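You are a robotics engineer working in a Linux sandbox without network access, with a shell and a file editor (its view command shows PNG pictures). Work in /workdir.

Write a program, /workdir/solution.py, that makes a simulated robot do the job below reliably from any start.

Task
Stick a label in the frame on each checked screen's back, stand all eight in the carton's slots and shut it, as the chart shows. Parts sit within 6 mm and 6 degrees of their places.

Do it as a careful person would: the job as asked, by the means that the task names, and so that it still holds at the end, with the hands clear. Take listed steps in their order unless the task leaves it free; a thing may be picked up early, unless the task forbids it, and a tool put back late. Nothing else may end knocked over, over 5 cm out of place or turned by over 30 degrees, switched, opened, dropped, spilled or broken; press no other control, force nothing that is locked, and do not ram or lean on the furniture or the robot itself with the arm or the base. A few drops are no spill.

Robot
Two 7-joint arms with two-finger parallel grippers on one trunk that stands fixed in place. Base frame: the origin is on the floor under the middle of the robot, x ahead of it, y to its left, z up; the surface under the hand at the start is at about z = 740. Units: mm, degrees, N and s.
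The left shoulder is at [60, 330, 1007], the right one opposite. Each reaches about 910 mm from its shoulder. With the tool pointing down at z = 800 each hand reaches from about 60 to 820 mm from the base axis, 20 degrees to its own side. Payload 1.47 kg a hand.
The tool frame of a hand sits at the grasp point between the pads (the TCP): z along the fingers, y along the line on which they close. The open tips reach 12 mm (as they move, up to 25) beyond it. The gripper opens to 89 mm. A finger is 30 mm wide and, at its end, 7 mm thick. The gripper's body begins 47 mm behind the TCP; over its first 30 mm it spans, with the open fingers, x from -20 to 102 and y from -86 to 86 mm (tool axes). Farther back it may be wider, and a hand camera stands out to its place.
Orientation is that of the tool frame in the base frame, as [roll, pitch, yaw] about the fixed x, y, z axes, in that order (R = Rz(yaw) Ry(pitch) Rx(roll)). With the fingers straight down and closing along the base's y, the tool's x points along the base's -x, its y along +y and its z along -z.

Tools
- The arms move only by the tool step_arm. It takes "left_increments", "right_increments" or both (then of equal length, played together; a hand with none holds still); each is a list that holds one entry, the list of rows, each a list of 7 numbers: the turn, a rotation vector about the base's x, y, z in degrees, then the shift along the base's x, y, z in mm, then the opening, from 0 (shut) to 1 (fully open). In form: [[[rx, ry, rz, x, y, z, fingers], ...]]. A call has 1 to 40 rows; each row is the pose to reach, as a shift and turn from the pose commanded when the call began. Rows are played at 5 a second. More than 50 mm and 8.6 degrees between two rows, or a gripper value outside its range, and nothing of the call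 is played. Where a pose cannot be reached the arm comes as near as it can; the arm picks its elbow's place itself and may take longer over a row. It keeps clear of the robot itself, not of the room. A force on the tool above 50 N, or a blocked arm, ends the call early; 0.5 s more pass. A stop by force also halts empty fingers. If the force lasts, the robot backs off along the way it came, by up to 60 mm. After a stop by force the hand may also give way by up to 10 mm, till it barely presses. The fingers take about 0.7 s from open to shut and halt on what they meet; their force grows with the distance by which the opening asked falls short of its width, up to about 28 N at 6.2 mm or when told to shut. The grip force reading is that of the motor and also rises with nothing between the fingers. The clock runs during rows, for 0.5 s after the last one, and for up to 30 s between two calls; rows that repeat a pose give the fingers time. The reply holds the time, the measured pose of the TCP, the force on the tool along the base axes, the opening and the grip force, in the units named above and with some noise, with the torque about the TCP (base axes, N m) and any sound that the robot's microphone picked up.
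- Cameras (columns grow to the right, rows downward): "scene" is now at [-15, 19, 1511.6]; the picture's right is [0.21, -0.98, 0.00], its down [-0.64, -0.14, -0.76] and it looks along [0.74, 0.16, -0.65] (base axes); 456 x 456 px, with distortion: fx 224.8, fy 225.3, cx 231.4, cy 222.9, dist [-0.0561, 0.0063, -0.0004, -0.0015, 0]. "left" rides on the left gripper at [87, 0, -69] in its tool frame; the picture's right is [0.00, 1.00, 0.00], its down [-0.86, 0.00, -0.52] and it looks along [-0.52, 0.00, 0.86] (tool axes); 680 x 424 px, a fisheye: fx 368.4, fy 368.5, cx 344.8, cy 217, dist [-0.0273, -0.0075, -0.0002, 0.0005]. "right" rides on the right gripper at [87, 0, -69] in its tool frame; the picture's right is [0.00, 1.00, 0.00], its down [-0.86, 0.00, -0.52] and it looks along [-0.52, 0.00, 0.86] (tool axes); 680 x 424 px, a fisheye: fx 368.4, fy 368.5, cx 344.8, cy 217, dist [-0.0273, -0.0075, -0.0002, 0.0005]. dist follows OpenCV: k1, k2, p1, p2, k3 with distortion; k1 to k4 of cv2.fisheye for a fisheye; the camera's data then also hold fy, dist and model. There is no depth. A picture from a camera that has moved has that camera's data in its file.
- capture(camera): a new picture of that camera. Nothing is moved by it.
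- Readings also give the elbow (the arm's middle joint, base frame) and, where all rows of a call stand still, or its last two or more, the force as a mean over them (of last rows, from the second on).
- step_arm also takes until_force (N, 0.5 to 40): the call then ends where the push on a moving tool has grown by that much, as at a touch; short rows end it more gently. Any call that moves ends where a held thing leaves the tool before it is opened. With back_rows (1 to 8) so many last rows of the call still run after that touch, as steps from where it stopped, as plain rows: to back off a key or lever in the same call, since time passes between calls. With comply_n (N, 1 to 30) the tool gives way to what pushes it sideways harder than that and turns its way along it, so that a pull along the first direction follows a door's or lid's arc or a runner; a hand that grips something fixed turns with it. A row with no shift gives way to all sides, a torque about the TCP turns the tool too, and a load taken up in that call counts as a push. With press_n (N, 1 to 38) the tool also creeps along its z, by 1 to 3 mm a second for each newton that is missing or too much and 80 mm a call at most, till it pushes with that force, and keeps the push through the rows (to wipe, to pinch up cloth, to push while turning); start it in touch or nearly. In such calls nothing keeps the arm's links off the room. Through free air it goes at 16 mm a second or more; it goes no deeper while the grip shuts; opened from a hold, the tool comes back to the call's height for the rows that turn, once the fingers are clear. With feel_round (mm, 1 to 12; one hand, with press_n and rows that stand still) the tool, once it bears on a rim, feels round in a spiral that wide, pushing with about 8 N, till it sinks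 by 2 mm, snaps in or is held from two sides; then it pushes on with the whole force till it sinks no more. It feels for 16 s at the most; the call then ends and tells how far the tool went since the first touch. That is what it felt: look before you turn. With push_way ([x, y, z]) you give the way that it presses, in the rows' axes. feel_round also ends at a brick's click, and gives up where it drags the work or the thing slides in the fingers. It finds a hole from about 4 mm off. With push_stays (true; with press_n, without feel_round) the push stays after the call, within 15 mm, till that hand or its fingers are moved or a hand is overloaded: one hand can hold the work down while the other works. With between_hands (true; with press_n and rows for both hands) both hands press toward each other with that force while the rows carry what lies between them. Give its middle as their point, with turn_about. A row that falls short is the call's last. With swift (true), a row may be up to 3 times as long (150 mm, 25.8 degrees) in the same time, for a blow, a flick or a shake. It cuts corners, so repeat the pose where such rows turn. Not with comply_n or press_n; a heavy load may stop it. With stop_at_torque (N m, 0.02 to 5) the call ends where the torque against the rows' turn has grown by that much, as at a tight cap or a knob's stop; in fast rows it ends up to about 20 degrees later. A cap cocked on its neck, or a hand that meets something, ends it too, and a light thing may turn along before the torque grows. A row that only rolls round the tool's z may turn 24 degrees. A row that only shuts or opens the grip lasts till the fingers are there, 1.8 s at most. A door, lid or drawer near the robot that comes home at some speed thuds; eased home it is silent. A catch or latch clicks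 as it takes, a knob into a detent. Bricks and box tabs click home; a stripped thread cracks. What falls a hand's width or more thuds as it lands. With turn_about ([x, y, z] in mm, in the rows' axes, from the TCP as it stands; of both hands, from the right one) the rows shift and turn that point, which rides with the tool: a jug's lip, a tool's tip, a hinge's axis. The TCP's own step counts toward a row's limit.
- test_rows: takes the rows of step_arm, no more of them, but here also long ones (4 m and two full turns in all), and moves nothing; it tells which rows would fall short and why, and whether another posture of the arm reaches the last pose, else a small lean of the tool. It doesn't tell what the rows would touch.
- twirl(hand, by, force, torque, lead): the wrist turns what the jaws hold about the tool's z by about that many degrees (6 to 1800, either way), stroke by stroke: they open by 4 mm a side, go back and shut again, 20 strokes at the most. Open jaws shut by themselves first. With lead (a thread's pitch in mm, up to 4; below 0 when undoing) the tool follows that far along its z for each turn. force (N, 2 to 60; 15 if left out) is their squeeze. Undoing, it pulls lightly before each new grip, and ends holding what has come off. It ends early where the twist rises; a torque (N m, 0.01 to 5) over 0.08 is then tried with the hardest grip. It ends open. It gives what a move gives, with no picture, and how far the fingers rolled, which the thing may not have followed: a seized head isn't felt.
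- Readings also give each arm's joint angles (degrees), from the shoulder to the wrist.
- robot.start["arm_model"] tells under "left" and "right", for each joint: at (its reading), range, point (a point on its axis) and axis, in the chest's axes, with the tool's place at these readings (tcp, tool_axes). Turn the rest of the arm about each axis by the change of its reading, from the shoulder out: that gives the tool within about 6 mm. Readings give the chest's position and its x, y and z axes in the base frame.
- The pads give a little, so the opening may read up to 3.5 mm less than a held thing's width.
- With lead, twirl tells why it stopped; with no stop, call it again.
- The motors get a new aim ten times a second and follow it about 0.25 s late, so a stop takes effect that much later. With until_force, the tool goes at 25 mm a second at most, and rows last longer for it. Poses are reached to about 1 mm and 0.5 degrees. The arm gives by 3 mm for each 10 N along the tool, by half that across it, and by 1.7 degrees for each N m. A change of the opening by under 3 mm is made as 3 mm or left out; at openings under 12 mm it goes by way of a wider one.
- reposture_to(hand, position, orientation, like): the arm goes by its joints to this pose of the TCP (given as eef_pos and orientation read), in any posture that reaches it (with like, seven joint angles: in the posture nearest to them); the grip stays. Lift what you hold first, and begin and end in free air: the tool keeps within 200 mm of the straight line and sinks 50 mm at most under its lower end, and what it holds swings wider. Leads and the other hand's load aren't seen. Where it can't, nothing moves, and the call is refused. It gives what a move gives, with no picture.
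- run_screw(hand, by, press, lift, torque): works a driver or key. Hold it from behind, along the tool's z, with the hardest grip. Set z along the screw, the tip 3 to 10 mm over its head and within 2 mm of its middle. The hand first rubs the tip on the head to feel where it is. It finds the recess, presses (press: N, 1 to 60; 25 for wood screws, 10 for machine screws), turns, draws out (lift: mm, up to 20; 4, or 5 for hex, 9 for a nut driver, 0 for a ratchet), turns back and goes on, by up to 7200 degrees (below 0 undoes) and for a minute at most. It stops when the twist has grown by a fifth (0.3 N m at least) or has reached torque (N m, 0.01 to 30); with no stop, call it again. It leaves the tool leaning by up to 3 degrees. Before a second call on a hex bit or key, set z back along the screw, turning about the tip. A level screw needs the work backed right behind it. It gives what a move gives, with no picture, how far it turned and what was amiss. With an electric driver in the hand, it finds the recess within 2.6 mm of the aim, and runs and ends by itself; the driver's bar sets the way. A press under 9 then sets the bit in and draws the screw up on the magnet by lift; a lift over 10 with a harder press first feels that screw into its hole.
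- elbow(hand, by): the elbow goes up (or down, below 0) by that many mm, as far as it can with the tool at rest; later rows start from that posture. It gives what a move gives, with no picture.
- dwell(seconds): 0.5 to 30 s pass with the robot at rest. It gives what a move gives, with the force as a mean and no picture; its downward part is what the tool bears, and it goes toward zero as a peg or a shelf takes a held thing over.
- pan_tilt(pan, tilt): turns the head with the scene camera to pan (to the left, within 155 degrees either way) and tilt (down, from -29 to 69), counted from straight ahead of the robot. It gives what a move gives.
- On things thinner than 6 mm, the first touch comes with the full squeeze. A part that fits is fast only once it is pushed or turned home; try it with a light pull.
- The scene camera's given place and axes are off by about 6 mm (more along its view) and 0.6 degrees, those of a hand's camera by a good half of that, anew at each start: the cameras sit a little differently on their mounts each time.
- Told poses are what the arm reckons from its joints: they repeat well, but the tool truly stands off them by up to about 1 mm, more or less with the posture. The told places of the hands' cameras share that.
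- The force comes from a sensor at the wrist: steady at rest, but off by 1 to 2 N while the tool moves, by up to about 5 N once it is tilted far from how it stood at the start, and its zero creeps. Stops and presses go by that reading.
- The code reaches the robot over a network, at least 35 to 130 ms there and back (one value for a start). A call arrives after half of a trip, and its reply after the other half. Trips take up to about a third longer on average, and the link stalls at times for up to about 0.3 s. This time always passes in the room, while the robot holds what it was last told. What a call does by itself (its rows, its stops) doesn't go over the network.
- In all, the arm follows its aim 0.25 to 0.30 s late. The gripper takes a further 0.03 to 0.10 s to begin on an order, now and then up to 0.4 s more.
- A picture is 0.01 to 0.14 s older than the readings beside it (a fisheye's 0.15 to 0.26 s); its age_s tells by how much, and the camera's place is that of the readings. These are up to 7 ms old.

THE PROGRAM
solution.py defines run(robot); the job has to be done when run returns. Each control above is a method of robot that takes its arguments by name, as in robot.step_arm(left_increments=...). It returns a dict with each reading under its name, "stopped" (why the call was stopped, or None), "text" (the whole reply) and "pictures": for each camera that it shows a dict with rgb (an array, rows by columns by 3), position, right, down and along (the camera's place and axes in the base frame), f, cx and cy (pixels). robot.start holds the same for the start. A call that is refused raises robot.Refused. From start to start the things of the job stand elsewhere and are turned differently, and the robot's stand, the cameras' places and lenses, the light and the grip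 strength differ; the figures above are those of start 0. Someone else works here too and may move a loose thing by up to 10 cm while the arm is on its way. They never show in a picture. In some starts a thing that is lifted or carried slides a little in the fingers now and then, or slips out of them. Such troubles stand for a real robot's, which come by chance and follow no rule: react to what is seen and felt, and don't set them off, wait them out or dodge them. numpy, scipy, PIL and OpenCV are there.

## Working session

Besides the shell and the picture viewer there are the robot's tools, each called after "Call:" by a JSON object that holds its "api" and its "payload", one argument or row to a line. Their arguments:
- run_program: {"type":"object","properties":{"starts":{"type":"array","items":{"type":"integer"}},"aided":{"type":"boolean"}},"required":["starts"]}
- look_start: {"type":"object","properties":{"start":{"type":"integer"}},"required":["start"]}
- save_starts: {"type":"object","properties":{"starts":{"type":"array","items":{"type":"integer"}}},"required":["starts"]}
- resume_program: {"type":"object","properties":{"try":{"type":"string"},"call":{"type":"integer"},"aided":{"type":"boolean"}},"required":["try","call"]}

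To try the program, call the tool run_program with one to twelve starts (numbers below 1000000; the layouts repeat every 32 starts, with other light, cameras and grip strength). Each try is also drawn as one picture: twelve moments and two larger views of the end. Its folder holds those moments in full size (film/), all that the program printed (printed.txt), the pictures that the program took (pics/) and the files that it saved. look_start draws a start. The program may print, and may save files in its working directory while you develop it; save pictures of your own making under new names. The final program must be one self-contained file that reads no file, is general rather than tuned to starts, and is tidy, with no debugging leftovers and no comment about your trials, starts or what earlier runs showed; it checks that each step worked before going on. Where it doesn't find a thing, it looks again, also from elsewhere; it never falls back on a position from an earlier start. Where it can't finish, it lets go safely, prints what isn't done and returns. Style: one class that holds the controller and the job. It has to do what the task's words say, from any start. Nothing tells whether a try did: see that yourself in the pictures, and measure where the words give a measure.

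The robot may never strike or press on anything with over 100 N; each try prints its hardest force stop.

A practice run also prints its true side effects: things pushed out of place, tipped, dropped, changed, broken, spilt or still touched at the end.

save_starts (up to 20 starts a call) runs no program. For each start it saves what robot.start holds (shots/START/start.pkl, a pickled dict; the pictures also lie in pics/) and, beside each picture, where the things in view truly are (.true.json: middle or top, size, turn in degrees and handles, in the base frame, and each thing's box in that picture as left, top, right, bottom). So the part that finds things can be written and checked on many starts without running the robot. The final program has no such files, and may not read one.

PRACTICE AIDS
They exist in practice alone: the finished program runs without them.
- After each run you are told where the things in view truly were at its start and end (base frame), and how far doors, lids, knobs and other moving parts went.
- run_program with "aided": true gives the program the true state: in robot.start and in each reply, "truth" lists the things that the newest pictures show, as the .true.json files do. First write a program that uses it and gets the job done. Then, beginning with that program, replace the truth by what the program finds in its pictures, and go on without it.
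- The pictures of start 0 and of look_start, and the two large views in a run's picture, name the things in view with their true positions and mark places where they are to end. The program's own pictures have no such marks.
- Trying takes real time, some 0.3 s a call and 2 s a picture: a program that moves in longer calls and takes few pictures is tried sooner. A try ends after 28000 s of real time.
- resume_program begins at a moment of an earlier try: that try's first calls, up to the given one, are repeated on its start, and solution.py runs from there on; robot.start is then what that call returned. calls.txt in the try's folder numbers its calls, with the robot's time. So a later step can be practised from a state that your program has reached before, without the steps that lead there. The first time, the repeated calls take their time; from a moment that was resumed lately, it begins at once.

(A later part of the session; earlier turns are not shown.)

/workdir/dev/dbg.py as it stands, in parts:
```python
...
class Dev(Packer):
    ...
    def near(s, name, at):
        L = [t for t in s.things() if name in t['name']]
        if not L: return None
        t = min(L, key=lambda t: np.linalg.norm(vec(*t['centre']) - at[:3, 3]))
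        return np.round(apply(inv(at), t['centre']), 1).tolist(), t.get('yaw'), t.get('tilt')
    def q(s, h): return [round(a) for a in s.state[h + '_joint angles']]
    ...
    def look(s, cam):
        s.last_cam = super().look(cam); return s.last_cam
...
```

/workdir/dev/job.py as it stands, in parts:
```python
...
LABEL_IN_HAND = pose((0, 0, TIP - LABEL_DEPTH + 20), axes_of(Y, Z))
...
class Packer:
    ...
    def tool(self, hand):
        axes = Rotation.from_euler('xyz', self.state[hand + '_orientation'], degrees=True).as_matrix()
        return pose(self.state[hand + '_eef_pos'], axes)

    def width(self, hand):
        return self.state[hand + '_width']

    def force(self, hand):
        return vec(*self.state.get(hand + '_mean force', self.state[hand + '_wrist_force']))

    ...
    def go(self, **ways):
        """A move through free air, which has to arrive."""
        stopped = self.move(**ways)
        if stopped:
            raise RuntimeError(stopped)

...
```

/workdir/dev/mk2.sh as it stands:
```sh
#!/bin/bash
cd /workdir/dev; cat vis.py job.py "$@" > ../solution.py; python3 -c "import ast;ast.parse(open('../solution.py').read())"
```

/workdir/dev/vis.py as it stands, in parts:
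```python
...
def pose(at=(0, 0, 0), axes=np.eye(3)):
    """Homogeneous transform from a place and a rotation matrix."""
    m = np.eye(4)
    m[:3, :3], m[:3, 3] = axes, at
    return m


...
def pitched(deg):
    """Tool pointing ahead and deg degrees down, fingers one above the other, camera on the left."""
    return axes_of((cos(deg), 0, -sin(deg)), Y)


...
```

```bash
cd /workdir/dev; sed -n 290,435p job.py; ls /workdir /workdir/runs 2>/dev/null | tail -60
```

```text
        for view, span in (((-80, 10, height), 6), ((-60, 30, height + 20), 30), ((-90, 40, height + 70), 110)):
            self.go(left=[self.carton @ pose(view, DOWN_ACROSS)], rest=2)
            cam = self.look('left')
            image = channel(cam)
            carton = search(cam, image, model, self.carton, (span, span, 0), 1 + span // 40, (-2, 0, 2))
            carton, share = fit(cam, image, model, carton, (5, 5, 0, 0, 0, 2), 3)
            if share > 0.5:
                self.carton = carton
                return cam
        raise RuntimeError('the carton is not to be seen')

    # ------------------------------------------------------------------ taking and putting back

    @staticmethod
    def scoop(label, x, z):
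        """The right tool, x ahead of and z above the free end of a label on the dispenser."""
        return label @ pose((x - 20, 0, z), pitched(45))

    def label_grip(self, label):
        """The right tool that takes a label levered up about its far end."""
        reach = 40 + TIP - LABEL_DEPTH
        return self.scoop(label, 40 - reach * cos(45), reach * sin(45))

    def grip_error(self):
        """How far labels have sat from the usual grip, which the next scoop allows for."""
        return np.clip(np.median(self.grip_errors, 0), -3, 3)

    def pick_label(self, k):
        """Take a label by the end that overhangs the dispenser, scooping from below."""
        near = self.dispenser @ pose((0, LABEL_PITCH * (k - 3.5), 0))
        self.reposture('right', self.scoop(near, 0, 130), POSTURE_DISPENSER)
        for height in (60, 60, 80, 105):
            self.go(right=[(self.scoop(near, -13, height), 24)], rest=2, exact=True)
            cam = self.look('right')
            image = channel(cam, BLUE)
            label = search(cam, image, LABEL, near, (12, 12, 0), 1, range(-12, 13, 4))
            label, share = fit(cam, image, LABEL, label, (5, 5, 0, 0, 0, 5))
            if share < 0.7:
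                continue
            self.label_print = pattern(cam, apply(label, PRINT))
            aim = label @ pose(self.grip_error())
            self.go(right=[self.scoop(aim, -13, 50), self.scoop(aim, -13, 18.3)], mm=10, rest=1)
            self.go(right=[self.scoop(aim, -2.5, 18.3), self.label_grip(aim)], mm=4, rest=1, exact=True)
            self.go(right=[0], rest=1)
            self.label_home = aim
            stopped = self.lost() or self.move(right=[self.scoop(aim, 0, 130)], mm=15)
            if not stopped:
                return
            if self.label_home is not None:
                raise RuntimeError(stopped)
        raise RuntimeError('a label could not be taken')

    def return_label(self):
        """Lay the held label on the dispenser again, far enough in to stay there."""
        self.reposture('right', self.scoop(self.label_home, 0, 130), POSTURE_DISPENSER)
        self.lay_label(self.label_home @ pose(14 * X), np.eye(4))
        self.raise_hand('right', 100)

    def slot(self, k):
        """A screen's pose in the k-th slot from the back."""
        return self.carton @ pose((SLOT_PITCH * (3.5 - k), 0, SEAT)) @ STANDING

    @staticmethod
    def screen_grip(slot):
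        """The left tool in a screen's frame, leaning as far as the arm needs to reach the slot."""
        for lean in range(0, 50, 5):
            axes = axes_of(-Y, X) @ turn(Y, lean)
            grip = pose(vec(GRIP_ALONG, 37.5 - GRIP_DEPTH, -1.5) - TIP * axes[:, 2], axes)
            tool = pose((0, 0, HOVER)) @ slot @ grip
            arm = tool[:3, 3] - LEFT_SHOULDER
            along = arm @ tool[:3, 2]
            if np.hypot(along - 247, np.linalg.norm(arm - along * tool[:3, 2]) - 76) < 630:
                break
        return grip

    def pick_screen(self, k):
        """Take the k-th screen from the front out of the rack, by its top edge."""
        place = self.rack @ pose((RACK_PITCH * (k - 3.5), 0, 0))
        grip = self.screen_grip(self.slot(k))
        self.reposture('left', self.rack @ pose((-40, 0, 217), DOWN_ACROSS), POSTURE_RACK)
        for view in ((-65, -10, 100), (-65, -10, 100), (-45, 0, 115), (-85, 0, 115), (-65, -10, 100)):
            self.go(left=[(place @ pose(view, DOWN_ACROSS), 16)], rest=2, exact=True)
            cam = self.look('left')
            image = channel(cam)
            screen = search(cam, image, SCREEN_TOP, place @ STANDING, (10, 0, 10))
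            screen, share = fit(cam, image, SCREEN_TOP, screen, (5, 0, 5, 1, 2, 0.3), 3)
            if share < 0.5:
                continue
            hold = screen @ grip
            self.go(left=[pose((0, 0, 45)) @ hold, pose((0, 0, 25)) @ hold], mm=25, rest=1)
            if self.move(left=[hold], mm=5, exact=True, until_force=5):
                self.go(left=[pose((0, 0, 60)) @ hold], mm=15)
                continue
            self.go(left=[0], rest=1)
            self.held = self.as_gripped = inv(grip) @ flat(grip @ inv(self.tool('left')) @ screen)
            self.screen_home = self.tool('left') @ self.held
            stopped = self.lost() or self.move(left=[pose((0, 0, 100)) @ hold], mm=15)
            if not stopped:
                return
            if self.held is not None:
                raise RuntimeError(stopped)
            self.go(left=[pose((0, 0, 100)) @ hold], mm=15)
        raise RuntimeError('a screen could not be taken')

    def lower_screen(self, seat, short):
        """Lower the held screen to short mm above a seat and let go. False if it meets something on the way."""
        tool = seat @ inv(self.held)
        self.go(left=[pose((0, 0, HOVER)) @ tool], rest=1)
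        self.go(left=[pose((0, 0, HOVER - 2)) @ tool], exact=True)
        self.move(left=[pose((0, 0, short)) @ tool], mm=5, until_force=3.5)
        if self.held is not None and self.tool('left')[2, 3] - tool[2, 3] > short + 12:
            self.go(left=[pose((0, 0, HOVER + 10)) @ tool], mm=15)
            return False
        self.held = None
        self.go(left=[9], rest=2)
        self.raise_hand('left', 45)
        return True

    def return_screen(self):
        """Stand the held screen in the rack again."""
        self.go(left=[pose((0, 0, HOVER + 30)) @ self.screen_home @ inv(self.held)])
        for aside in (0, 1, -1, 2, -2):
            if self.lower_screen(self.screen_home @ pose((0, 0, aside)), 1):
                self.raise_hand('left', 60)
                return
        raise RuntimeError('the screen does not go back into the rack')

    # ------------------------------------------------------------------ labelling

    def present(self, via):
        """Bring the screen, back up, under the right hand."""
        self.reposture('right', OVERLOOK, POSTURE_LABELLING)
        self.go(left=[m @ inv(self.held) for m in (*via, pose((0, 50, 0)) @ LABELLING_AT, LABELLING_AT)])

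    def park_right(self):
        self.go(right=[pose((LABELLING_AT[0, 3], min(-200, self.carton[1, 3] - 280), 1020), pitched(45))])

    def inspect_screen(self):
        """Measure the held screen with the right camera. Returns the picture and the screen's pose in it.

        Screens that have not slid show how far off that camera is here, which is allowed for.
        """
        for shift, span, yaw in (((0, 0, 0), 14, 16), ((-15, -10, 10), 24, 30), ((10, -20, 30), 24, 44)):
            self.go(right=[pose(shift) @ OVERLOOK], rest=2)
            cam = self.look('right')
            image = channel(cam, BLUE)
052_start4
053_start4
053_start7
054_start7
055_start7
056_start7
057_start7
058_start7
059_start7
060_start7
061_start7
062_start4
062_start7
063_start4
063_start7
064_start7
065_start4
065_start7
066_start7
067_start0
067_start5
068_start5
069_start12
069_start13
069_start8
069_start9
070_start12
071_start12
072_start12
073_start12
074_start12
075_start12
075_start33
075_start5
075_start8
076_start34
076_start35
076_start36
076_start39
076_start45
076_start46
077_start36
078_start36
079_start36
080_start36
081_start36
082_start36
083_start36
084_start36
085_start36
086_start36
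087_start36
088_start36
089_start65
089_start67
089_start68
089_start71
089_start76
089_start77
090_start36
```

```bash
cd /workdir/runs; for d in 077 078 079 080 081 082 083 084 085 086 087 088 090; do echo "== $d"; cat ${d}_start36/printed.txt | cut -c1-220; done
```

```text
== 077
pressed: tip [-9.1  0.4  4. ] w24.0 F[-0.2 -0.   3.8] label [10.1, 13.8, 2.6] t11 y-40.0
open: tip [-9.5  0.2  3.6] w31.9 F[-1.  -0.2  3.1] label [10.1, 13.8, 3.6] t11 y-40.0
raised: tip [-8.9 -0.1  7.4] w31.9 F[-0.4  0.   0.1] label [10.1, 13.8, 4.6] t13 y-39.0
raised: tip [-9.3  0.2 13.3] w31.9 F[-0.1 -0.2  0. ] label [10.1, 13.8, 3.6] t13 y-39.0
24: tip [-9.1  0.2 13.3] w24.0 F[ 0.  -0.2 -0.1] label [10.1, 13.8, 3.6] t13 y-38.0
40: tip [-9.2  0.2 13.3] w40.1 F[ 0.1 -0.2 -0.1] label [10.1, 13.8, 3.6] t13 y-38.0
== 078
now: tip [-5.8  0.1 23.7] w0.5 F[0.  0.1 0.1] label [3.1, -0.2, 14.6] t45 y-89.0 inhand [-0.1, -0.3, -0.0]
== 079
now: tip [-5.8  0.1 23.7] w24.0 F[-0.2  0.2  0.2] label [10.1, 13.8, 3.6] t12 y-41.0 inhand [12.7, 13.7, -2.7]
== 080
4: tip [-5.8  0.1 23.8] w0.5 F[-0.2  0.2  0.2] label [3.1, -0.2, 14.6] t45 y-89.0 inhand [-0.0, -0.3, -0.1]
8: tip [-5.8  0.1 23.8] w7.9 F[-0.1  0.2  0.2] label [103.1, 11.8, -140.4] t90 y90.0 inhand [180.6, 11.5, -37.7]
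14: tip [-5.8  0.1 23.7] w13.9 F[-0.1  0.2  0.2] label [103.1, 11.8, -140.4] t90 y90.0 inhand [180.5, 11.5, -37.6]
24: tip [-5.8  0.1 23.8] w24.0 F[-0.1  0.2  0.2] label [103.1, 11.8, -140.4] t90 y90.0 inhand [180.6, 11.5, -37.7]
== 081
up: tip [-5.8  0.1 26.1] w0.5 F[0.  0.  0.2] label [3.1, -0.2, 16.6] t45 y-89.0 inhand [0.2, -0.3, -0.3]
open: tip [-5.8  0.1 26.1] w24.0 F[-0.   0.1  0.1] label [11.1, 16.8, 6.6] t17 y-30.0 inhand [13.0, 16.7, -1.6]
open: tip [-5.8  0.1 26.1] w24.0 F[0.  0.1 0.1] label [11.1, 16.8, 6.6] t17 y-30.0 inhand [13.0, 16.7, -1.6]
== 082
up: tip [-12.8   0.    0. ] w0.5 F[-0.1  0.2  0.1] label [-0.7, 0.0, 0.2] t45 y-90.0 inhand [-0.7, 0.0, 0.2]
open: tip [-12.5   0.9   0.1] w24.0 F[-0.1  0.1 -0. ] label [0.7, 1.0, -11.1] t45 y-89.0 inhand [0.4, 0.1, -11.2]
open: tip [-12.5   1.    0.1] w24.0 F[-0.1  0.1  0. ] label [1.4, 2.0, -11.8] t45 y-87.0 inhand [1.1, 1.0, -11.9]
== 083
down: tip [-5.6 -0.  22.7] w0.5 F[-0.   0.1  0.3] label [3.1, -0.2, 13.6] t45 y-89.0 inhand [-0.2, -0.2, -0.2]
down: tip [-5.6  0.2 22.3] w0.5 F[-0.2  0.   0.8] label [3.1, -0.2, 13.6] t45 y-89.0 inhand [-0.5, -0.4, 0.0]
down: tip [-5.9  0.1 22. ] w0.5 F[-0.4 -0.   1.6] label [3.1, -0.2, 12.6] t44 y-89.0 inhand [0.2, -0.3, -0.2]
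open: tip [-5.9  0.1 22. ] w24.0 F[-0.2  0.   0.5] label [9.1, 12.8, 3.6] t12 y-49.0 inhand [10.9, 12.7, -2.2]
open: tip [-5.9  0.1 22. ] w24.0 F[-0.1  0.   0.2] label [9.1, 12.8, 3.6] t12 y-49.0 inhand [10.9, 12.7, -2.2]
== 084
away: tip [-50.8 -20.2  38.9] w0.5 F[-0.1 -0.1 -0.1] label [-41.9, -20.2, 29.6] t45 y-89.0 inhand [0.1, 0.0, -0.2]
open: tip [-50.8 -20.2  38.9] w24.0 F[ 0.1  0.1 -0.1] label [-24.9, 4.8, -0.4] t0 y-20.0 inhand [33.4, 25.0, -9.0]
open: tip [-50.8 -20.2  38.9] w24.0 F[ 0.1  0.1 -0.1] label [-24.9, 4.8, -0.4] t0 y-20.0 inhand [33.4, 25.0, -9.0]
== 085
up: tip [-12.8   0.   -0. ] w0.5 F[-0.1  0.2  0.2] label [-0.4, -0.4, 0.5] t45 y-90.0 inhand [-0.4, -0.4, 0.5]
open: tip [-13.4   1.   -0.4] w24.0 F[-0.1  0.2  0.2] label [47.3, 22.7, -65.0] t180 y156.0 inhand [47.6, 21.7, -65.0]
open: tip [-13.3   0.9  -0.4] w24.0 F[-0.   0.1  0.1] label [47.3, 22.7, -65.0] t180 y156.0 inhand [47.5, 21.6, -65.0]
== 086
up: tip [-12.8   0.   -0. ] w0.5 F[-0.1  0.1  0. ] label [-0.2, 0.3, 0.4] t45 y-90.0 inhand [-0.2, 0.3, 0.4]
open: tip [-12.9  -0.    0.1] w24.0 F[-0.2  0.2  0.1] label [0.5, 0.3, -11.6] t45 y-89.0 inhand [0.6, 0.3, -11.7]
open: tip [-12.9  -0.    0.1] w24.0 F[-0.2  0.2  0. ] label [0.5, 1.3, -11.6] t45 y-88.0 inhand [0.6, 1.3, -11.7]
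== 087
up: tip [-12.8  -0.   -0. ] w0.5 F[0.  0.4 0.2] label [217.8, 14.2, -91.7] t90 y90.0 inhand [217.8, 14.2, -91.7]
!! t=662 k=0   ['heard: thud'] w 2.9 24.0 at [[419.6, -59.6, 1034.7]]
open: tip [-13.4   1.   -0.6] w24.0 F[-0.1  0.2  0.1] label [217.8, 14.2, -91.7] t90 y90.0 inhand [217.6, 13.2, -93.0]
open: tip [-13.4   0.9  -0.5] w24.0 F[0.  0.1 0.2] label [217.8, 14.2, -91.7] t90 y90.0 inhand [217.6, 13.3, -93.2]
== 088
up: tip [-5.8  0.1 23.7] w0.5 F[0.  0.1 0.1] label [3.1, -0.2, 14.6] t45 y-89.0 inhand [-0.1, -0.3, -0.0]
blink: tip [-5.8  0.1 23.8] w0.0 F[-0.2  0.2  0.2] label [15.1, 8.8, 4.6] t16 y-71.0 inhand [15.6, 8.7, 1.5]
blink: tip [-5.8  0.1 23.8] w0.0 F[-0.1  0.2  0.2] label [15.1, 8.8, 4.6] t16 y-71.0 inhand [15.6, 8.7, 1.5]
open: tip [-5.8  0.1 23.8] w24.0 F[-0.1  0.2  0.2] label [15.1, 8.8, 4.6] t16 y-71.0 inhand [15.6, 8.7, 1.5]
open: tip [-5.8  0.1 23.8] w24.0 F[-0.1  0.2  0.2] label [15.1, 8.8, 4.6] t16 y-71.0 inhand [15.6, 8.7, 1.5]
== 090
down: tip [-5.5  0.2 22.3] w0.5 F[-0.2 -0.   1.2] label [3.1, -0.2, 13.6] t45 y-88.0 inhand [-0.6, -0.4, -0.0]
down: tip [-5.7  0.2 21. ] w0.5 F[-0.6 -0.   2.5] label [3.1, -0.2, 12.6] t44 y-89.0 inhand [-0.6, -0.4, 0.3]
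down: tip [-6.   0.6 20.3] w0.7 F[-0.7 -0.2  3.6] label [3.1, -0.2, 11.6] t43 y-87.0 inhand [-0.2, -0.8, 0.3]
down: tip [-6.2  0.7 19.3] w0.7 F[-0.8 -0.4  4.9] label [3.1, 0.8, 11.6] t42 y-89.0 inhand [-0.8, 0.1, 1.1]
down: tip [-6.5  1.3 18.7] w0.7 F[-0.9 -1.   5.8] label [3.1, 0.8, 10.6] t41 y-89.0 inhand [-0.3, -0.5, 1.0]
up: tip [-5.9  0.3 23.5] w0.5 F[-0.1  0.1  0.3] label [2.1, -0.2, 14.6] t45 y-88.0 inhand [-0.9, -0.5, -0.5]
open: tip [-5.8  0.3 23.6] w24.0 F[-0.1  0.   0.1] label [8.1, -12.2, -0.4] t0 y-127.0 inhand [14.0, -12.5, -7.0]
```

```bash
cd /workdir/runs; ls -R 079_start36 | head -50; cat 079_start36/calls.txt | tail -8; python3 -c "
from PIL import Image; import glob
for f in sorted(glob.glob('079_start36/film/*'))[:3]: print(f, Image.open(f).size)"
```

```text
079_start36:
calls.txt
film
film.png
log.txt
pics
printed.txt
solution.py

079_start36/film:
00_673s.png
01_673s.png
02_673s.png
03_673s.png
04_673s.png
05_673s.png
06_675s.png
07_675s.png
08_675s.png
09_675s.png
10_675s.png
11_675s.png

079_start36/pics:
483_left.json
483_left.png
423 666.6 s capture
424 668.8 s step_arm
425 670.7 s step_arm
426 670.7 s capture
427 672.6 s step_arm
428 674.0 s step_arm
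429 675.2 s step_arm
430 675.2 s capture
079_start36/film/00_673s.png (640, 400)
079_start36/film/01_673s.png (640, 400)
079_start36/film/02_673s.png (640, 400)
```

```bash
cd /workdir/runs; ls 079_start36/pics 083_start36/pics 090_start36/pics 089_start77/pics | head -60; cat 079_start36/solution.py | tail -15; for d in 082 085 086 087; do tail -9 ${d}_start36/solution.py; tail -8 ${d}_start36/calls.txt | head -3; done
```

```text
079_start36/pics:
483_left.json
483_left.png

083_start36/pics:
483_right.json
483_right.png
485_right.json
485_right.png
487_right.json
487_right.png
489_right.json
489_right.png
491_right.json
491_right.png

089_start77/pics:
000_left.json
000_left.png
000_right.json
000_right.png
000_scene.json
000_scene.png
001_scene.json
001_scene.png
003_left.json
003_left.png
006_right.json
006_right.png
011_right.json
011_right.png
020_left.json
020_left.png
031_left.json
031_left.png
034_right.json
034_right.png
074_right.json
074_right.png
079_left.json
079_left.png
087_left.json
087_left.png
091_right.json
091_right.png
100_left.json
100_left.png
110_left.json
110_left.png
113_right.json
113_right.png
140_right.json
140_right.png
145_left.json
145_left.png
153_left.json
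153_left.png
156_right.json
156_right.png
164_left.json
        print('labels', ' '.join(s.errs), 'rounds', ''.join(s.rounds)); print('low', LOW, f"t={s.state['clock']:.0f}"); super().report()
def run(robot):
    Dev(robot).work()
class Exp(Dev):
    def st(s, tag):
        s.look('left'); c, yaw, t = s.near('label', s.place)
        tip = apply(inv(s.place) @ s.tool('right'), (0, 0, 23.2))
        usual = s.tool('right') @ LABEL_IN_HAND
        print(f"{tag}: tip {np.round(tip, 1)} w{s.width('right')} F{np.round(s.force('right'), 1)} label {c} t{t} y{yaw} inhand {s.near('label', usual)[0]}")
    def work(self):
        self.opening = {'left': 0, 'right': 0}
        self.place = pose((430.9, -67.0, 930.4)) @ FRAME
        self.st('now')
def run(robot):
    Exp(robot).work()
        print(f"{tag}: tip {np.round(tip, 1)} w{s.width('right')} F{np.round(s.force('right'), 1)} label {c} t{t} y{yaw} inhand {s.near('label', usual)[0]}")
    def work(self):
        self.opening = {'left': 0, 'right': 0}
        self.place = pose((430.9, -67.0, 930.4)) @ FRAME
        self.place = self.tool('right') @ LABEL_IN_HAND; self.st('up')
        self.go(right=[24], rest=1); self.st('open')
        self.go(right=[24], rest=4); self.st('open')
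def run(robot):
    Exp(robot).work()
410 644.1 s step_arm
411 645.5 s step_arm
412 647.5 s step_arm
        print(f"{tag}: tip {np.round(tip, 1)} w{s.width('right')} F{np.round(s.force('right'), 1)} label {c} t{t} y{yaw} inhand {s.near('label', usual)[0]}")
    def work(self):
        self.opening = {'left': 0, 'right': 0}
        self.place = pose((430.9, -67.0, 930.4)) @ FRAME
        self.place = self.tool('right') @ LABEL_IN_HAND; self.st('up')
        self.go(right=[24], rest=1); self.st('open')
        self.go(right=[24], rest=4); self.st('open')
def run(robot):
    Exp(robot).work()
419 657.4 s step_arm
420 659.6 s reposture_to
421 664.3 s step_arm
        print(f"{tag}: tip {np.round(tip, 1)} w{s.width('right')} F{np.round(s.force('right'), 1)} label {c} t{t} y{yaw} inhand {s.near('label', usual)[0]}")
    def work(self):
        self.opening = {'left': 0, 'right': 0}
        self.place = pose((430.9, -67.0, 930.4)) @ FRAME
        self.place = self.tool('right') @ LABEL_IN_HAND; self.st('up')
        self.go(right=[24], rest=1); self.st('open')
        self.go(right=[24], rest=4); self.st('open')
def run(robot):
    Exp(robot).work()
417 654.0 s step_arm
418 655.4 s step_arm
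419 657.4 s step_arm
        print(f"{tag}: tip {np.round(tip, 1)} w{s.width('right')} F{np.round(s.force('right'), 1)} label {c} t{t} y{yaw} inhand {s.near('label', usual)[0]}")
    def work(self):
        self.opening = {'left': 0, 'right': 0}
        self.place = pose((430.9, -67.0, 930.4)) @ FRAME
        self.place = self.tool('right') @ LABEL_IN_HAND; self.st('up')
        self.go(right=[24], rest=1); self.st('open')
        self.go(right=[24], rest=4); self.st('open')
def run(robot):
    Exp(robot).work()
418 655.4 s step_arm
419 657.4 s step_arm
420 659.6 s reposture_to
```

View /workdir/runs/079_start36/film.png

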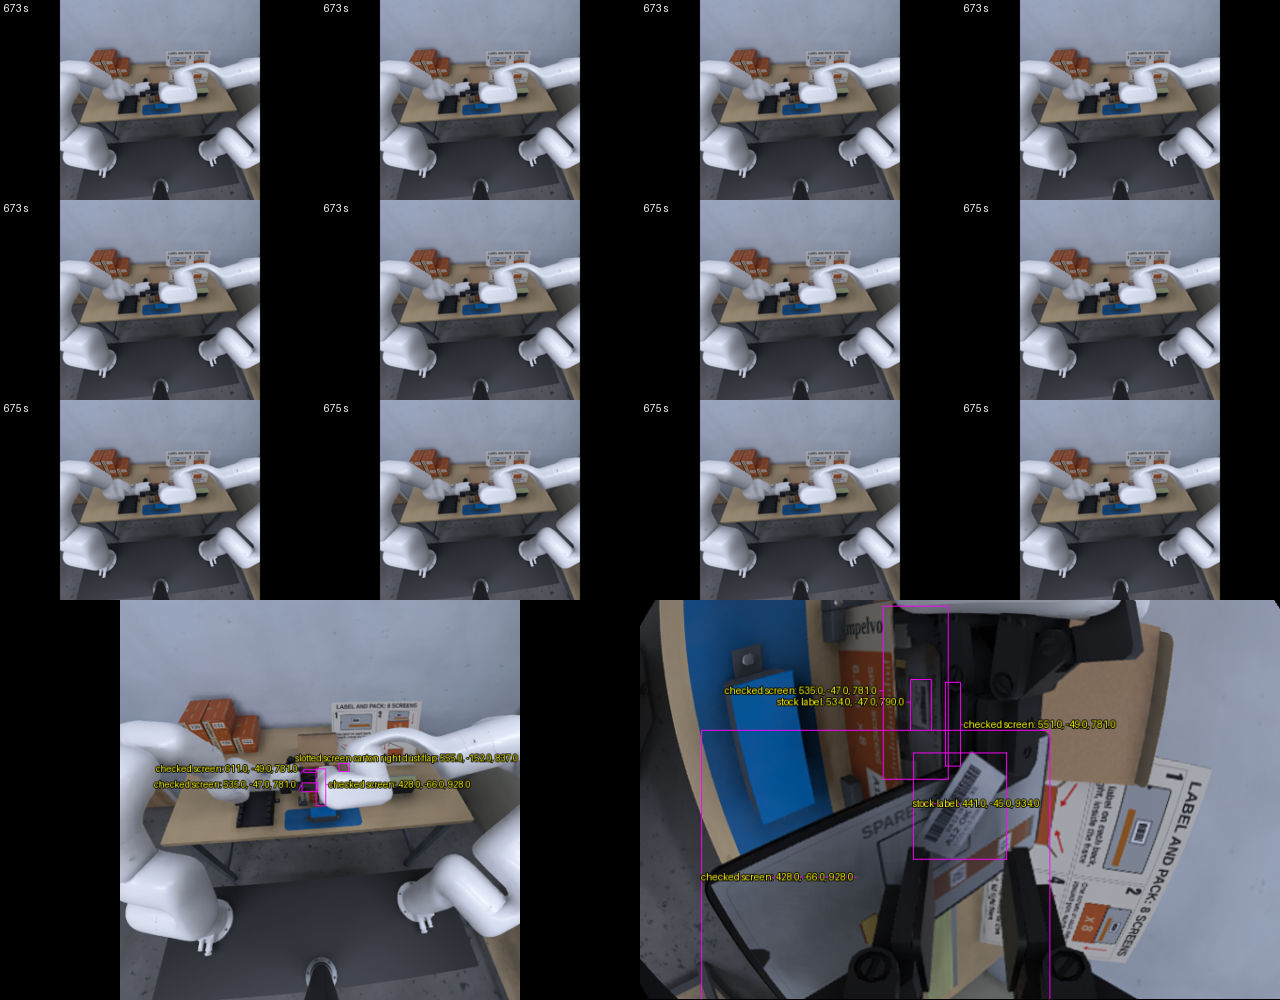

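```bash
cd /workdir/dev; cat > x16.py <<'EOF'
class Exp(Dev):
    def st(s, tag):
        s.look('right'); usual = s.tool('right') @ LABEL_IN_HAND
        c, yaw, t = s.near('label', usual)
        print(f"{tag}: t={s.state['clock']:.1f} w{s.width('right')} F{np.round(s.force('right'), 1)} t{t} y{yaw} inhand {c} q{s.q('right')}")
    def work(self):
        self.opening = {'left': 0, 'right': 0}
        self.st('start')
        here = self.aim['right'][:3, 3]
        self.go(right=[pose(here + (0, 0, 60), pitched(45)), pose(here + (10, 0, 100), pitched(0))], rest=2); self.st('level')
        self.go(right=[24], rest=1); self.st('open')
        self.go(right=[24], rest=4); self.st('open')
        for p in (15, 30, 45):
            self.go(right=[pose(here + (10, 0, 100), pitched(p))], rest=1); self.st(f'pitch{p}')
def run(robot):
    Exp(robot).work()
EOF
./mk2.sh dbg.py x16.py
```

```text
(no output)
```

Call:
{"api": "resume_program", "payload": {
  "try": "076_start36",
  "call": 428,
  "aided": true
}}

```text
start 36: the program ran to its end; ended at 684 s after 13 calls; force stops 0; side effects: lcd is still touched; picture: runs/091_start36/film.png
truly, at the start (base frame, mm): checked screen middle [405.0, 230.0, 783.0], turned 0.0 degrees; stock label middle [487.0, -228.0, 815.0], turned -90.0 degrees; checked screen middle [435.0, 230.0, 783.0], turned 0.0 degrees; stock label middle [487.0, -260.0, 815.0], turned -90.0 degrees; checked screen middle [465.0, 230.0, 783.0], turned 0.0 degrees; stock label middle [487.0, -292.0, 815.0], turned -90.0 degrees; checked screen middle [495.0, 230.0, 783.0], turned 0.0 degrees; stock label middle [487.0, -324.0, 815.0], turned -90.0 degrees; checked screen middle [525.0, 230.0, 783.0], turned 0.0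 degrees; stock label middle [487.0, -356.0, 815.0], turned -90.0 degrees; checked screen middle [555.0, 230.0, 783.0], turned 0.0 degrees; stock label middle [487.0, -388.0, 815.0], turned -90.0 degrees; checked screen middle [585.0, 230.0, 783.0], turned 0.0 degrees; stock label middle [487.0, -420.0, 815.0], turned -90.0 degrees; checked screen middle [615.0, 230.0, 783.0], turned 0.0 degrees; stock label middle [487.0, -452.0, 815.0], turned -90.0 degrees
truly, at the end (base frame, mm): checked screen middle [611.0, -49.0, 781.0], turned -180.0 degrees; stock label middle [487.0, -228.0, 815.0], turned -90.0 degrees; checked screen middle [596.0, -48.0, 781.0], turned -180.0 degrees; stock label middle [589.0, -4.0, 819.0], turned 85.0 degrees; checked screen middle [581.0, -48.0, 781.0], turned -179.0 degrees; checked screen middle [566.0, -48.0, 781.0], turned -180.0 degrees; stock label middle [550.0, -49.0, 789.0], turned 148.0 degrees; checked screen middle [551.0, -49.0, 781.0], turned -180.0 degrees; stock label middle [565.0, -48.0, 789.0], turned -170.0 degrees; checked screen middle [535.0, -47.0, 781.0], turned -178.0 degrees; stock label middle [579.0, -48.0, 788.0], turned -94.0 degrees; checked screen middle [428.0, -66.0, 928.0], turned -90.0 degrees; stock label middle [595.0, -50.0, 788.0], turned 175.0 degrees; checked screen middle [615.0, 230.0, 783.0], turned 0.0 degrees; stock label middle [610.0, -51.0, 790.0], turned 178.0 degrees; slotted screen carton right dust flap middle [555.0, -152.0, 837.0], turned to 142.1 degrees (shut 0.0, open 150.0)
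truly, parts that move: slotted screen carton right dust flap turns from 0 (shut) to 150 (open) degrees: 142.1 at the start, 142.1 to 142.1 on the way, 142.1 at the end
start: t=674.0 w0.5 F[0.  0.1 0.1] t45 y-89.0 inhand [-0.1, -0.3, -0.0] q[117, -43, -57, 146, -86, 71, 15]
level: t=676.6 w0.5 F[-0.2  0.7  0.5] t0 y-90.0 inhand [0.0, 0.1, 0.1] q[109, -30, -41, 156, -117, 89, 39]
!! t=678 k=0   ['heard: thud, thud'] w 2.9 24.0 at [[419.1, -59.1, 1070.6]]
open: t=677.9 w24.0 F[-0.5  0.6  0.4] t180 y85.0 inhand [132.1, 54.7, -252.9] q[109, -30, -42, 156, -117, 89, 39]
open: t=679.7 w24.0 F[-0.5  0.6  0.4] t180 y85.0 inhand [132.1, 54.7, -252.9] q[109, -30, -42, 156, -117, 89, 39]
pitch15: t=681.0 w24.0 F[-0.5  0.5  0.5] t180 y85.0 inhand [193.1, 54.1, -199.9] q[110, -39, -42, 151, -105, 82, 26]
pitch30: t=682.2 w24.0 F[-0.2  0.1  0. ] t90 y90.0 inhand [203.3, 11.0, -186.6] q[112, -44, -43, 144, -92, 79, 14]
pitch45: t=683.4 w24.0 F[-0.1  0.1  0.1] t180 y85.0 inhand [262.6, 53.4, -58.7] q[116, -45, -47, 136, -78, 80, 3]
```

```bash
cd /workdir/runs; grep -H "!!" 07[56]_*/printed.txt 089_*/printed.txt 069_*/printed.txt | cut -c1-230; grep -H "^LABEL" 076_*/log.txt 089_*/log.txt | awk '{print $1,$2,$9,$10,$11,$12}' | awk -F'[][ ]+' '{ if (($5>1.5||$5<-1.5)||($6>1.5||$6<-1.5)||($7>3||$7<-3)) print}'
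```

```text
075_start33/printed.txt:!! t=425 k=4 pick_screen row 5 (left hand): the held thing left the tool; the [] w 0.0 0.4 at [[473.9, 388.7, 894.1]]
075_start33/printed.txt:!! t=531 k=5 pick_screen row 5 (left hand): the held thing left the tool; the [] w 0.0 0.4 at [[504.4, 388.6, 895.0]]
075_start33/printed.txt:!! t=552 k=5 stick_label/stick_label/secure_screen/inspect_screen slide [-7.5 -1.1 -1.7]
076_start35/printed.txt:!! t=446 k=4 pick_screen row 6 (left hand): the held thing left the tool; the [] w 0.0 0.4 at [[576.2, 340.4, 905.6]]
076_start35/printed.txt:!! t=638 k=5 stow_screen/lower_screen row 17 (left hand): F changed by as much as was aske [] w 2.9 31.7 at [[585.7, 60.3, 837.1]]
076_start36/printed.txt:!! t=407 k=3 stow_screen/lower_screen row 4 (left hand): F changed by as much as was asked [] w 2.9 32.4 at [[564.5, -88.4, 909.5]]
076_start36/printed.txt:!! t=433 k=3 stow_screen/lower_screen row 17 (left hand): F changed by as much as was aske [] w 2.9 32.4 at [[564.5, -87.7, 839.7]]
076_start39/printed.txt:!! t=18 k=0 pick_label/pick_label row 5 (right hand): the held thing left the tool; th [] w 16.4 0.4 at [[465.9, -299.2, 916.8]]
076_start39/printed.txt:!! t=232 k=1 stow_screen/lower_screen row 17 (left hand): F changed by as much as was aske [] w 2.8 32.4 at [[596.4, 57.4, 839.0]]
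076_start39/printed.txt:!! t=539 k=4 stow_screen/lower_screen row 5 (left hand): F changed by as much as was asked [] w 2.8 32.4 at [[551.9, 60.1, 904.9]]
076_start39/printed.txt:!! t=549 k=4 stow_screen/secure_screen/inspect_screen slide [2 -5.3 5.1]
076_start45/printed.txt:!! t=753 k=6 stow_screen/lower_screen row 17 (left hand): F changed by as much as was aske [] w 2.8 31.6 at [[620.6, -38.6, 838.1]]
076_start45/printed.txt:!! t=858 k=7 stow_screen/lower_screen row 17 (left hand): F changed by as much as was aske [] w 2.8 32.5 at [[605.9, -40.3, 838.8]]
089_start67/printed.txt:!! t=153 k=1 pick_label/pick_label row 5 (right hand): the held thing left the tool; th [] w 7.9 0.3 at [[517.8, -269.2, 909.5]]
089_start67/printed.txt:!! t=876 k=7 stick_label/stick_label/secure_screen/inspect_screen slide [-1.8 -6.4 3.9]
089_start67/printed.txt:!! t=915 k=7 stick_label/stick_label/secure_screen/inspect_screen slide [1.3 -7.2 5.5]
089_start68/printed.txt:!! t=429 k=4 pick_label/pick_label row 5 (right hand): the held thing left the tool; th [] w 8.1 0.4 at [[466.6, -325.7, 913.7]]
089_start71/printed.txt:!! t=427 k=4 pick_label/pick_label row 6 (right hand): the held thing left the tool; th [] w 8.1 0.3 at [[466.8, -173.5, 927.7]]
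089_start71/printed.txt:!! t=518 k=4 stow_screen/lower_screen row 17 (left hand): F changed by as much as was aske [] w 2.8 31.9 at [[551.2, 59.6, 840.4]]
089_start76/printed.txt:!! t=317 k=2 stow_screen/lower_screen row 17 (left hand): F changed by as much as was aske [] w 2.9 31.7 at [[528.5, 59.4, 839.4]]
089_start76/printed.txt:!! t=653 k=6 pick_screen row 6 (left hand): the held thing left the tool; the [] w 0.0 0.3 at [[533.2, 338.6, 907.9]]
089_start77/printed.txt:!! t=523 k=4 stow_screen/lower_screen row 17 (left hand): F changed by as much as was aske [] w 2.9 32.4 at [[649.3, -37.3, 837.6]]
089_start77/printed.txt:!! t=823 k=7 stow_screen/secure_screen/inspect_screen slide [-5.7 1.3 -2.8]
069_start12/printed.txt:!! t=321 k=3 pick_label/pick_label row 6 (right hand): the held thing left the tool; th [] w 8.0 0.4 at [[416.7, -208.2, 926.7]]
069_start12/printed.txt:!! t=332 k=3 pick_screen row 5 (left hand): the held thing left the tool; the [] w 0.0 0.4 at [[444.6, 338.9, 891.0]]
069_start12/printed.txt:!! t=356 k=3 stick_label/stick_label/secure_screen/inspect_screen slide [-4.2 2.1 -0.1]
069_start12/printed.txt:!! t=370 k=3 stick_label/stick_label/secure_screen/return_screen/lower_screen row 18 (left hand): F changed by as much as was aske [] w 2.9 0.4 at [[443.1, 327.5, 840.8]]
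069_start12/printed.txt:!! t=562 k=4 stow_screen/lower_screen row 4 (left hand): F changed by as much as was asked [] w 2.9 31.5 at [[500.1, 59.0, 904.8]]
069_start12/printed.txt:!! t=703 k=6 pick_label/pick_label row 4 (right hand): the held thing left the tool; th [] w 8.0 0.4 at [[416.8, -112.2, 901.3]]
069_start13/printed.txt:!! t=209 k=1 stow_screen/lower_screen row 4 (left hand): F changed by as much as was asked [] w 2.8 32.0 at [[696.5, -33.9, 906.3]]
069_start13/printed.txt:!! t=219 k=1 stow_screen/secure_screen/inspect_screen slide [-0.9 -8.9 6.4]
069_start13/printed.txt:!! t=233 k=1 stow_screen/secure_screen/return_screen/lower_screen row 18 (left hand): F changed by as much as was aske [] w 2.8 32.0 at [[535.1, 242.4, 843.0]]
076_start34/log.txt:LABEL 0 inhand [-1 -4.2 -0.5]
076_start34/log.txt:LABEL 1 inhand [-1.2 -1 0.5]
076_start34/log.txt:LABEL 2 inhand [-0.2 0 0.5]
076_start34/log.txt:LABEL 3 inhand [0.3 -0.7 2.5]
076_start34/log.txt:LABEL 4 inhand [-0.5 -0.3 1]
076_start34/log.txt:LABEL 5 inhand [0.3 -0.5 0.5]
076_start34/log.txt:LABEL 6 inhand [-0.5 -0.7 0.5]
076_start34/log.txt:LABEL 7 inhand [0.8 -0.3 0.5]
076_start35/log.txt:LABEL 0 inhand [-1.5 1.7 -0.5]
076_start35/log.txt:LABEL 1 inhand [-0.8 1.5 1]
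076_start35/log.txt:LABEL 2 inhand [-0.1 -1.7 -3.5]
076_start35/log.txt:LABEL 3 inhand [-0.8 1.2 2]
076_start35/log.txt:LABEL 4 inhand [0 -1 0]
076_start35/log.txt:LABEL 5 inhand [-0.5 0.2 1]
076_start35/log.txt:LABEL 6 inhand [0 -0.8 0]
076_start35/log.txt:LABEL 7 inhand [-0.5 -0.5 -1.5]
076_start36/log.txt:LABEL 0 inhand [-2.7 -2.5 -0.5]
076_start36/log.txt:LABEL 1 inhand [-1.8 0.7 -0.5]
076_start36/log.txt:LABEL 2 inhand [0.8 -1.7 1]
076_start36/log.txt:LABEL 3 inhand [-1.8 0.7 -0.5]
076_start36/log.txt:LABEL 4 inhand [-1.1 -0.9 -2.5]
076_start36/log.txt:LABEL 5 inhand [-1.5 0.3 -0.5]
076_start39/log.txt:LABEL 0 inhand [0.3 -4.5 -1]
076_start39/log.txt:LABEL 1 inhand [-0.2 -2.5 -2.5]
076_start39/log.txt:LABEL 2 inhand [-0.2 -2 -1]
076_start39/log.txt:LABEL 3 inhand [0.7 0.3 3.5]
076_start39/log.txt:LABEL 4 inhand [-0.2 -0.3 0.5]
076_start39/log.txt:LABEL 5 inhand [1.2 -2 0]
076_start39/log.txt:LABEL 6 inhand [0 -0.8 -1.5]
076_start39/log.txt:LABEL 7 inhand [-0.2 -0.5 0.5]
076_start45/log.txt:LABEL 0 inhand [0 1 -1]
076_start45/log.txt:LABEL 1 inhand [0.5 -0.5 2.5]
076_start45/log.txt:LABEL 2 inhand [-0.2 1.3 0]
076_start45/log.txt:LABEL 3 inhand [0.5 0.3 0.5]
076_start45/log.txt:LABEL 4 inhand [0 -1 0.5]
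076_start45/log.txt:LABEL 5 inhand [-0.5 0.2 0.5]
076_start45/log.txt:LABEL 6 inhand [0.3 -0.8 -2]
076_start45/log.txt:LABEL 7 inhand [-0.7 0.5 0.5]
076_start46/log.txt:LABEL 0 inhand [-1.5 -2.7 -0.5]
076_start46/log.txt:LABEL 1 inhand [0 -0.7 3]
076_start46/log.txt:LABEL 2 inhand [-1.1 -0.9 -2.5]
076_start46/log.txt:LABEL 3 inhand [-0.2 0 -1]
076_start46/log.txt:LABEL 4 inhand [0.3 1.2 -0.5]
076_start46/log.txt:LABEL 5 inhand [0.2 -1 -2.5]
076_start46/log.txt:LABEL 6 inhand [-1.3 1.2 0.5]
076_start46/log.txt:LABEL 7 inhand [0 1.5 -1]
089_start65/log.txt:LABEL 0 inhand [0 -3.5 0.5]
089_start65/log.txt:LABEL 1 inhand [-1.5 -2.5 -0.5]
089_start65/log.txt:LABEL 2 inhand [-1 -0.6 1]
089_start65/log.txt:LABEL 3 inhand [-1.6 -1.7 -2.5]
089_start67/log.txt:LABEL 0 inhand [1.8 -0.6 0.5]
089_start67/log.txt:LABEL 1 inhand [0 -0.7 2.5]
089_start67/log.txt:LABEL 2 inhand [-0.7 0.8 1.5]
089_start67/log.txt:LABEL 3 inhand [-0.2 -1.7 -0.5]
089_start67/log.txt:LABEL 4 inhand [0.3 -0.5 -2.5]
089_start67/log.txt:LABEL 5 inhand [-1.3 -0.2 -1]
089_start67/log.txt:LABEL 6 inhand [0.8 -0.7 -1]
089_start68/log.txt:LABEL 0 inhand [0.4 -1.5 0.5]
089_start68/log.txt:LABEL 1 inhand [-0.5 0.2 0.5]
089_start68/log.txt:LABEL 2 inhand [-0.8 -0.5 -2]
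089_start68/log.txt:LABEL 3 inhand [-0.1 -1.2 -1.5]
089_start68/log.txt:LABEL 4 inhand [-0.5 0.3 -3]
089_start68/log.txt:LABEL 5 inhand [0.4 -1.3 -1.5]
089_start68/log.txt:LABEL 6 inhand [0 -1 0]
089_start68/log.txt:LABEL 7 inhand [1 -0.3 -1.5]
089_start71/log.txt:LABEL 0 inhand [0.2 2 1]
089_start71/log.txt:LABEL 1 inhand [-0.5 -0.2 0]
089_start71/log.txt:LABEL 2 inhand [0 0.2 0.5]
089_start71/log.txt:LABEL 3 inhand [0.3 -0.8 -1.5]
089_start71/log.txt:LABEL 4 inhand [1 0.3 1.5]
089_start71/log.txt:LABEL 5 inhand [-1 0 -1]
089_start71/log.txt:LABEL 6 inhand [-0.8 1 1.5]
089_start71/log.txt:LABEL 7 inhand [-0.3 -0.2 -0.5]
089_start76/log.txt:LABEL 0 inhand [-1.5 -4.2 -3]
089_start76/log.txt:LABEL 1 inhand [-1.1 -1.9 -2.5]
089_start76/log.txt:LABEL 2 inhand [-1.1 -0.9 -2]
089_start76/log.txt:LABEL 3 inhand [0 0.8 1.5]
089_start76/log.txt:LABEL 4 inhand [-0.3 -1.2 -0.5]
089_start76/log.txt:LABEL 5 inhand [0 -0.5 2]
089_start76/log.txt:LABEL 6 inhand [-0.5 0.5 1.5]
089_start76/log.txt:LABEL 7 inhand [-0.2 -0.3 1.5]
089_start77/log.txt:LABEL 0 inhand [-1.5 -1.8 0]
089_start77/log.txt:LABEL 1 inhand [-1.6 -1.9 -2.5]
089_start77/log.txt:LABEL 2 inhand [-0.5 0.5 1.5]
089_start77/log.txt:LABEL 3 inhand [-0.8 -0.2 0]
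089_start77/log.txt:LABEL 4 inhand [0 0.5 0.5]
089_start77/log.txt:LABEL 5 inhand [0.6 1.7 -0.5]
089_start77/log.txt:LABEL 6 inhand [0 -0.2 0.5]
089_start77/log.txt:LABEL 7 inhand [0.2 0.3 1.5]
```

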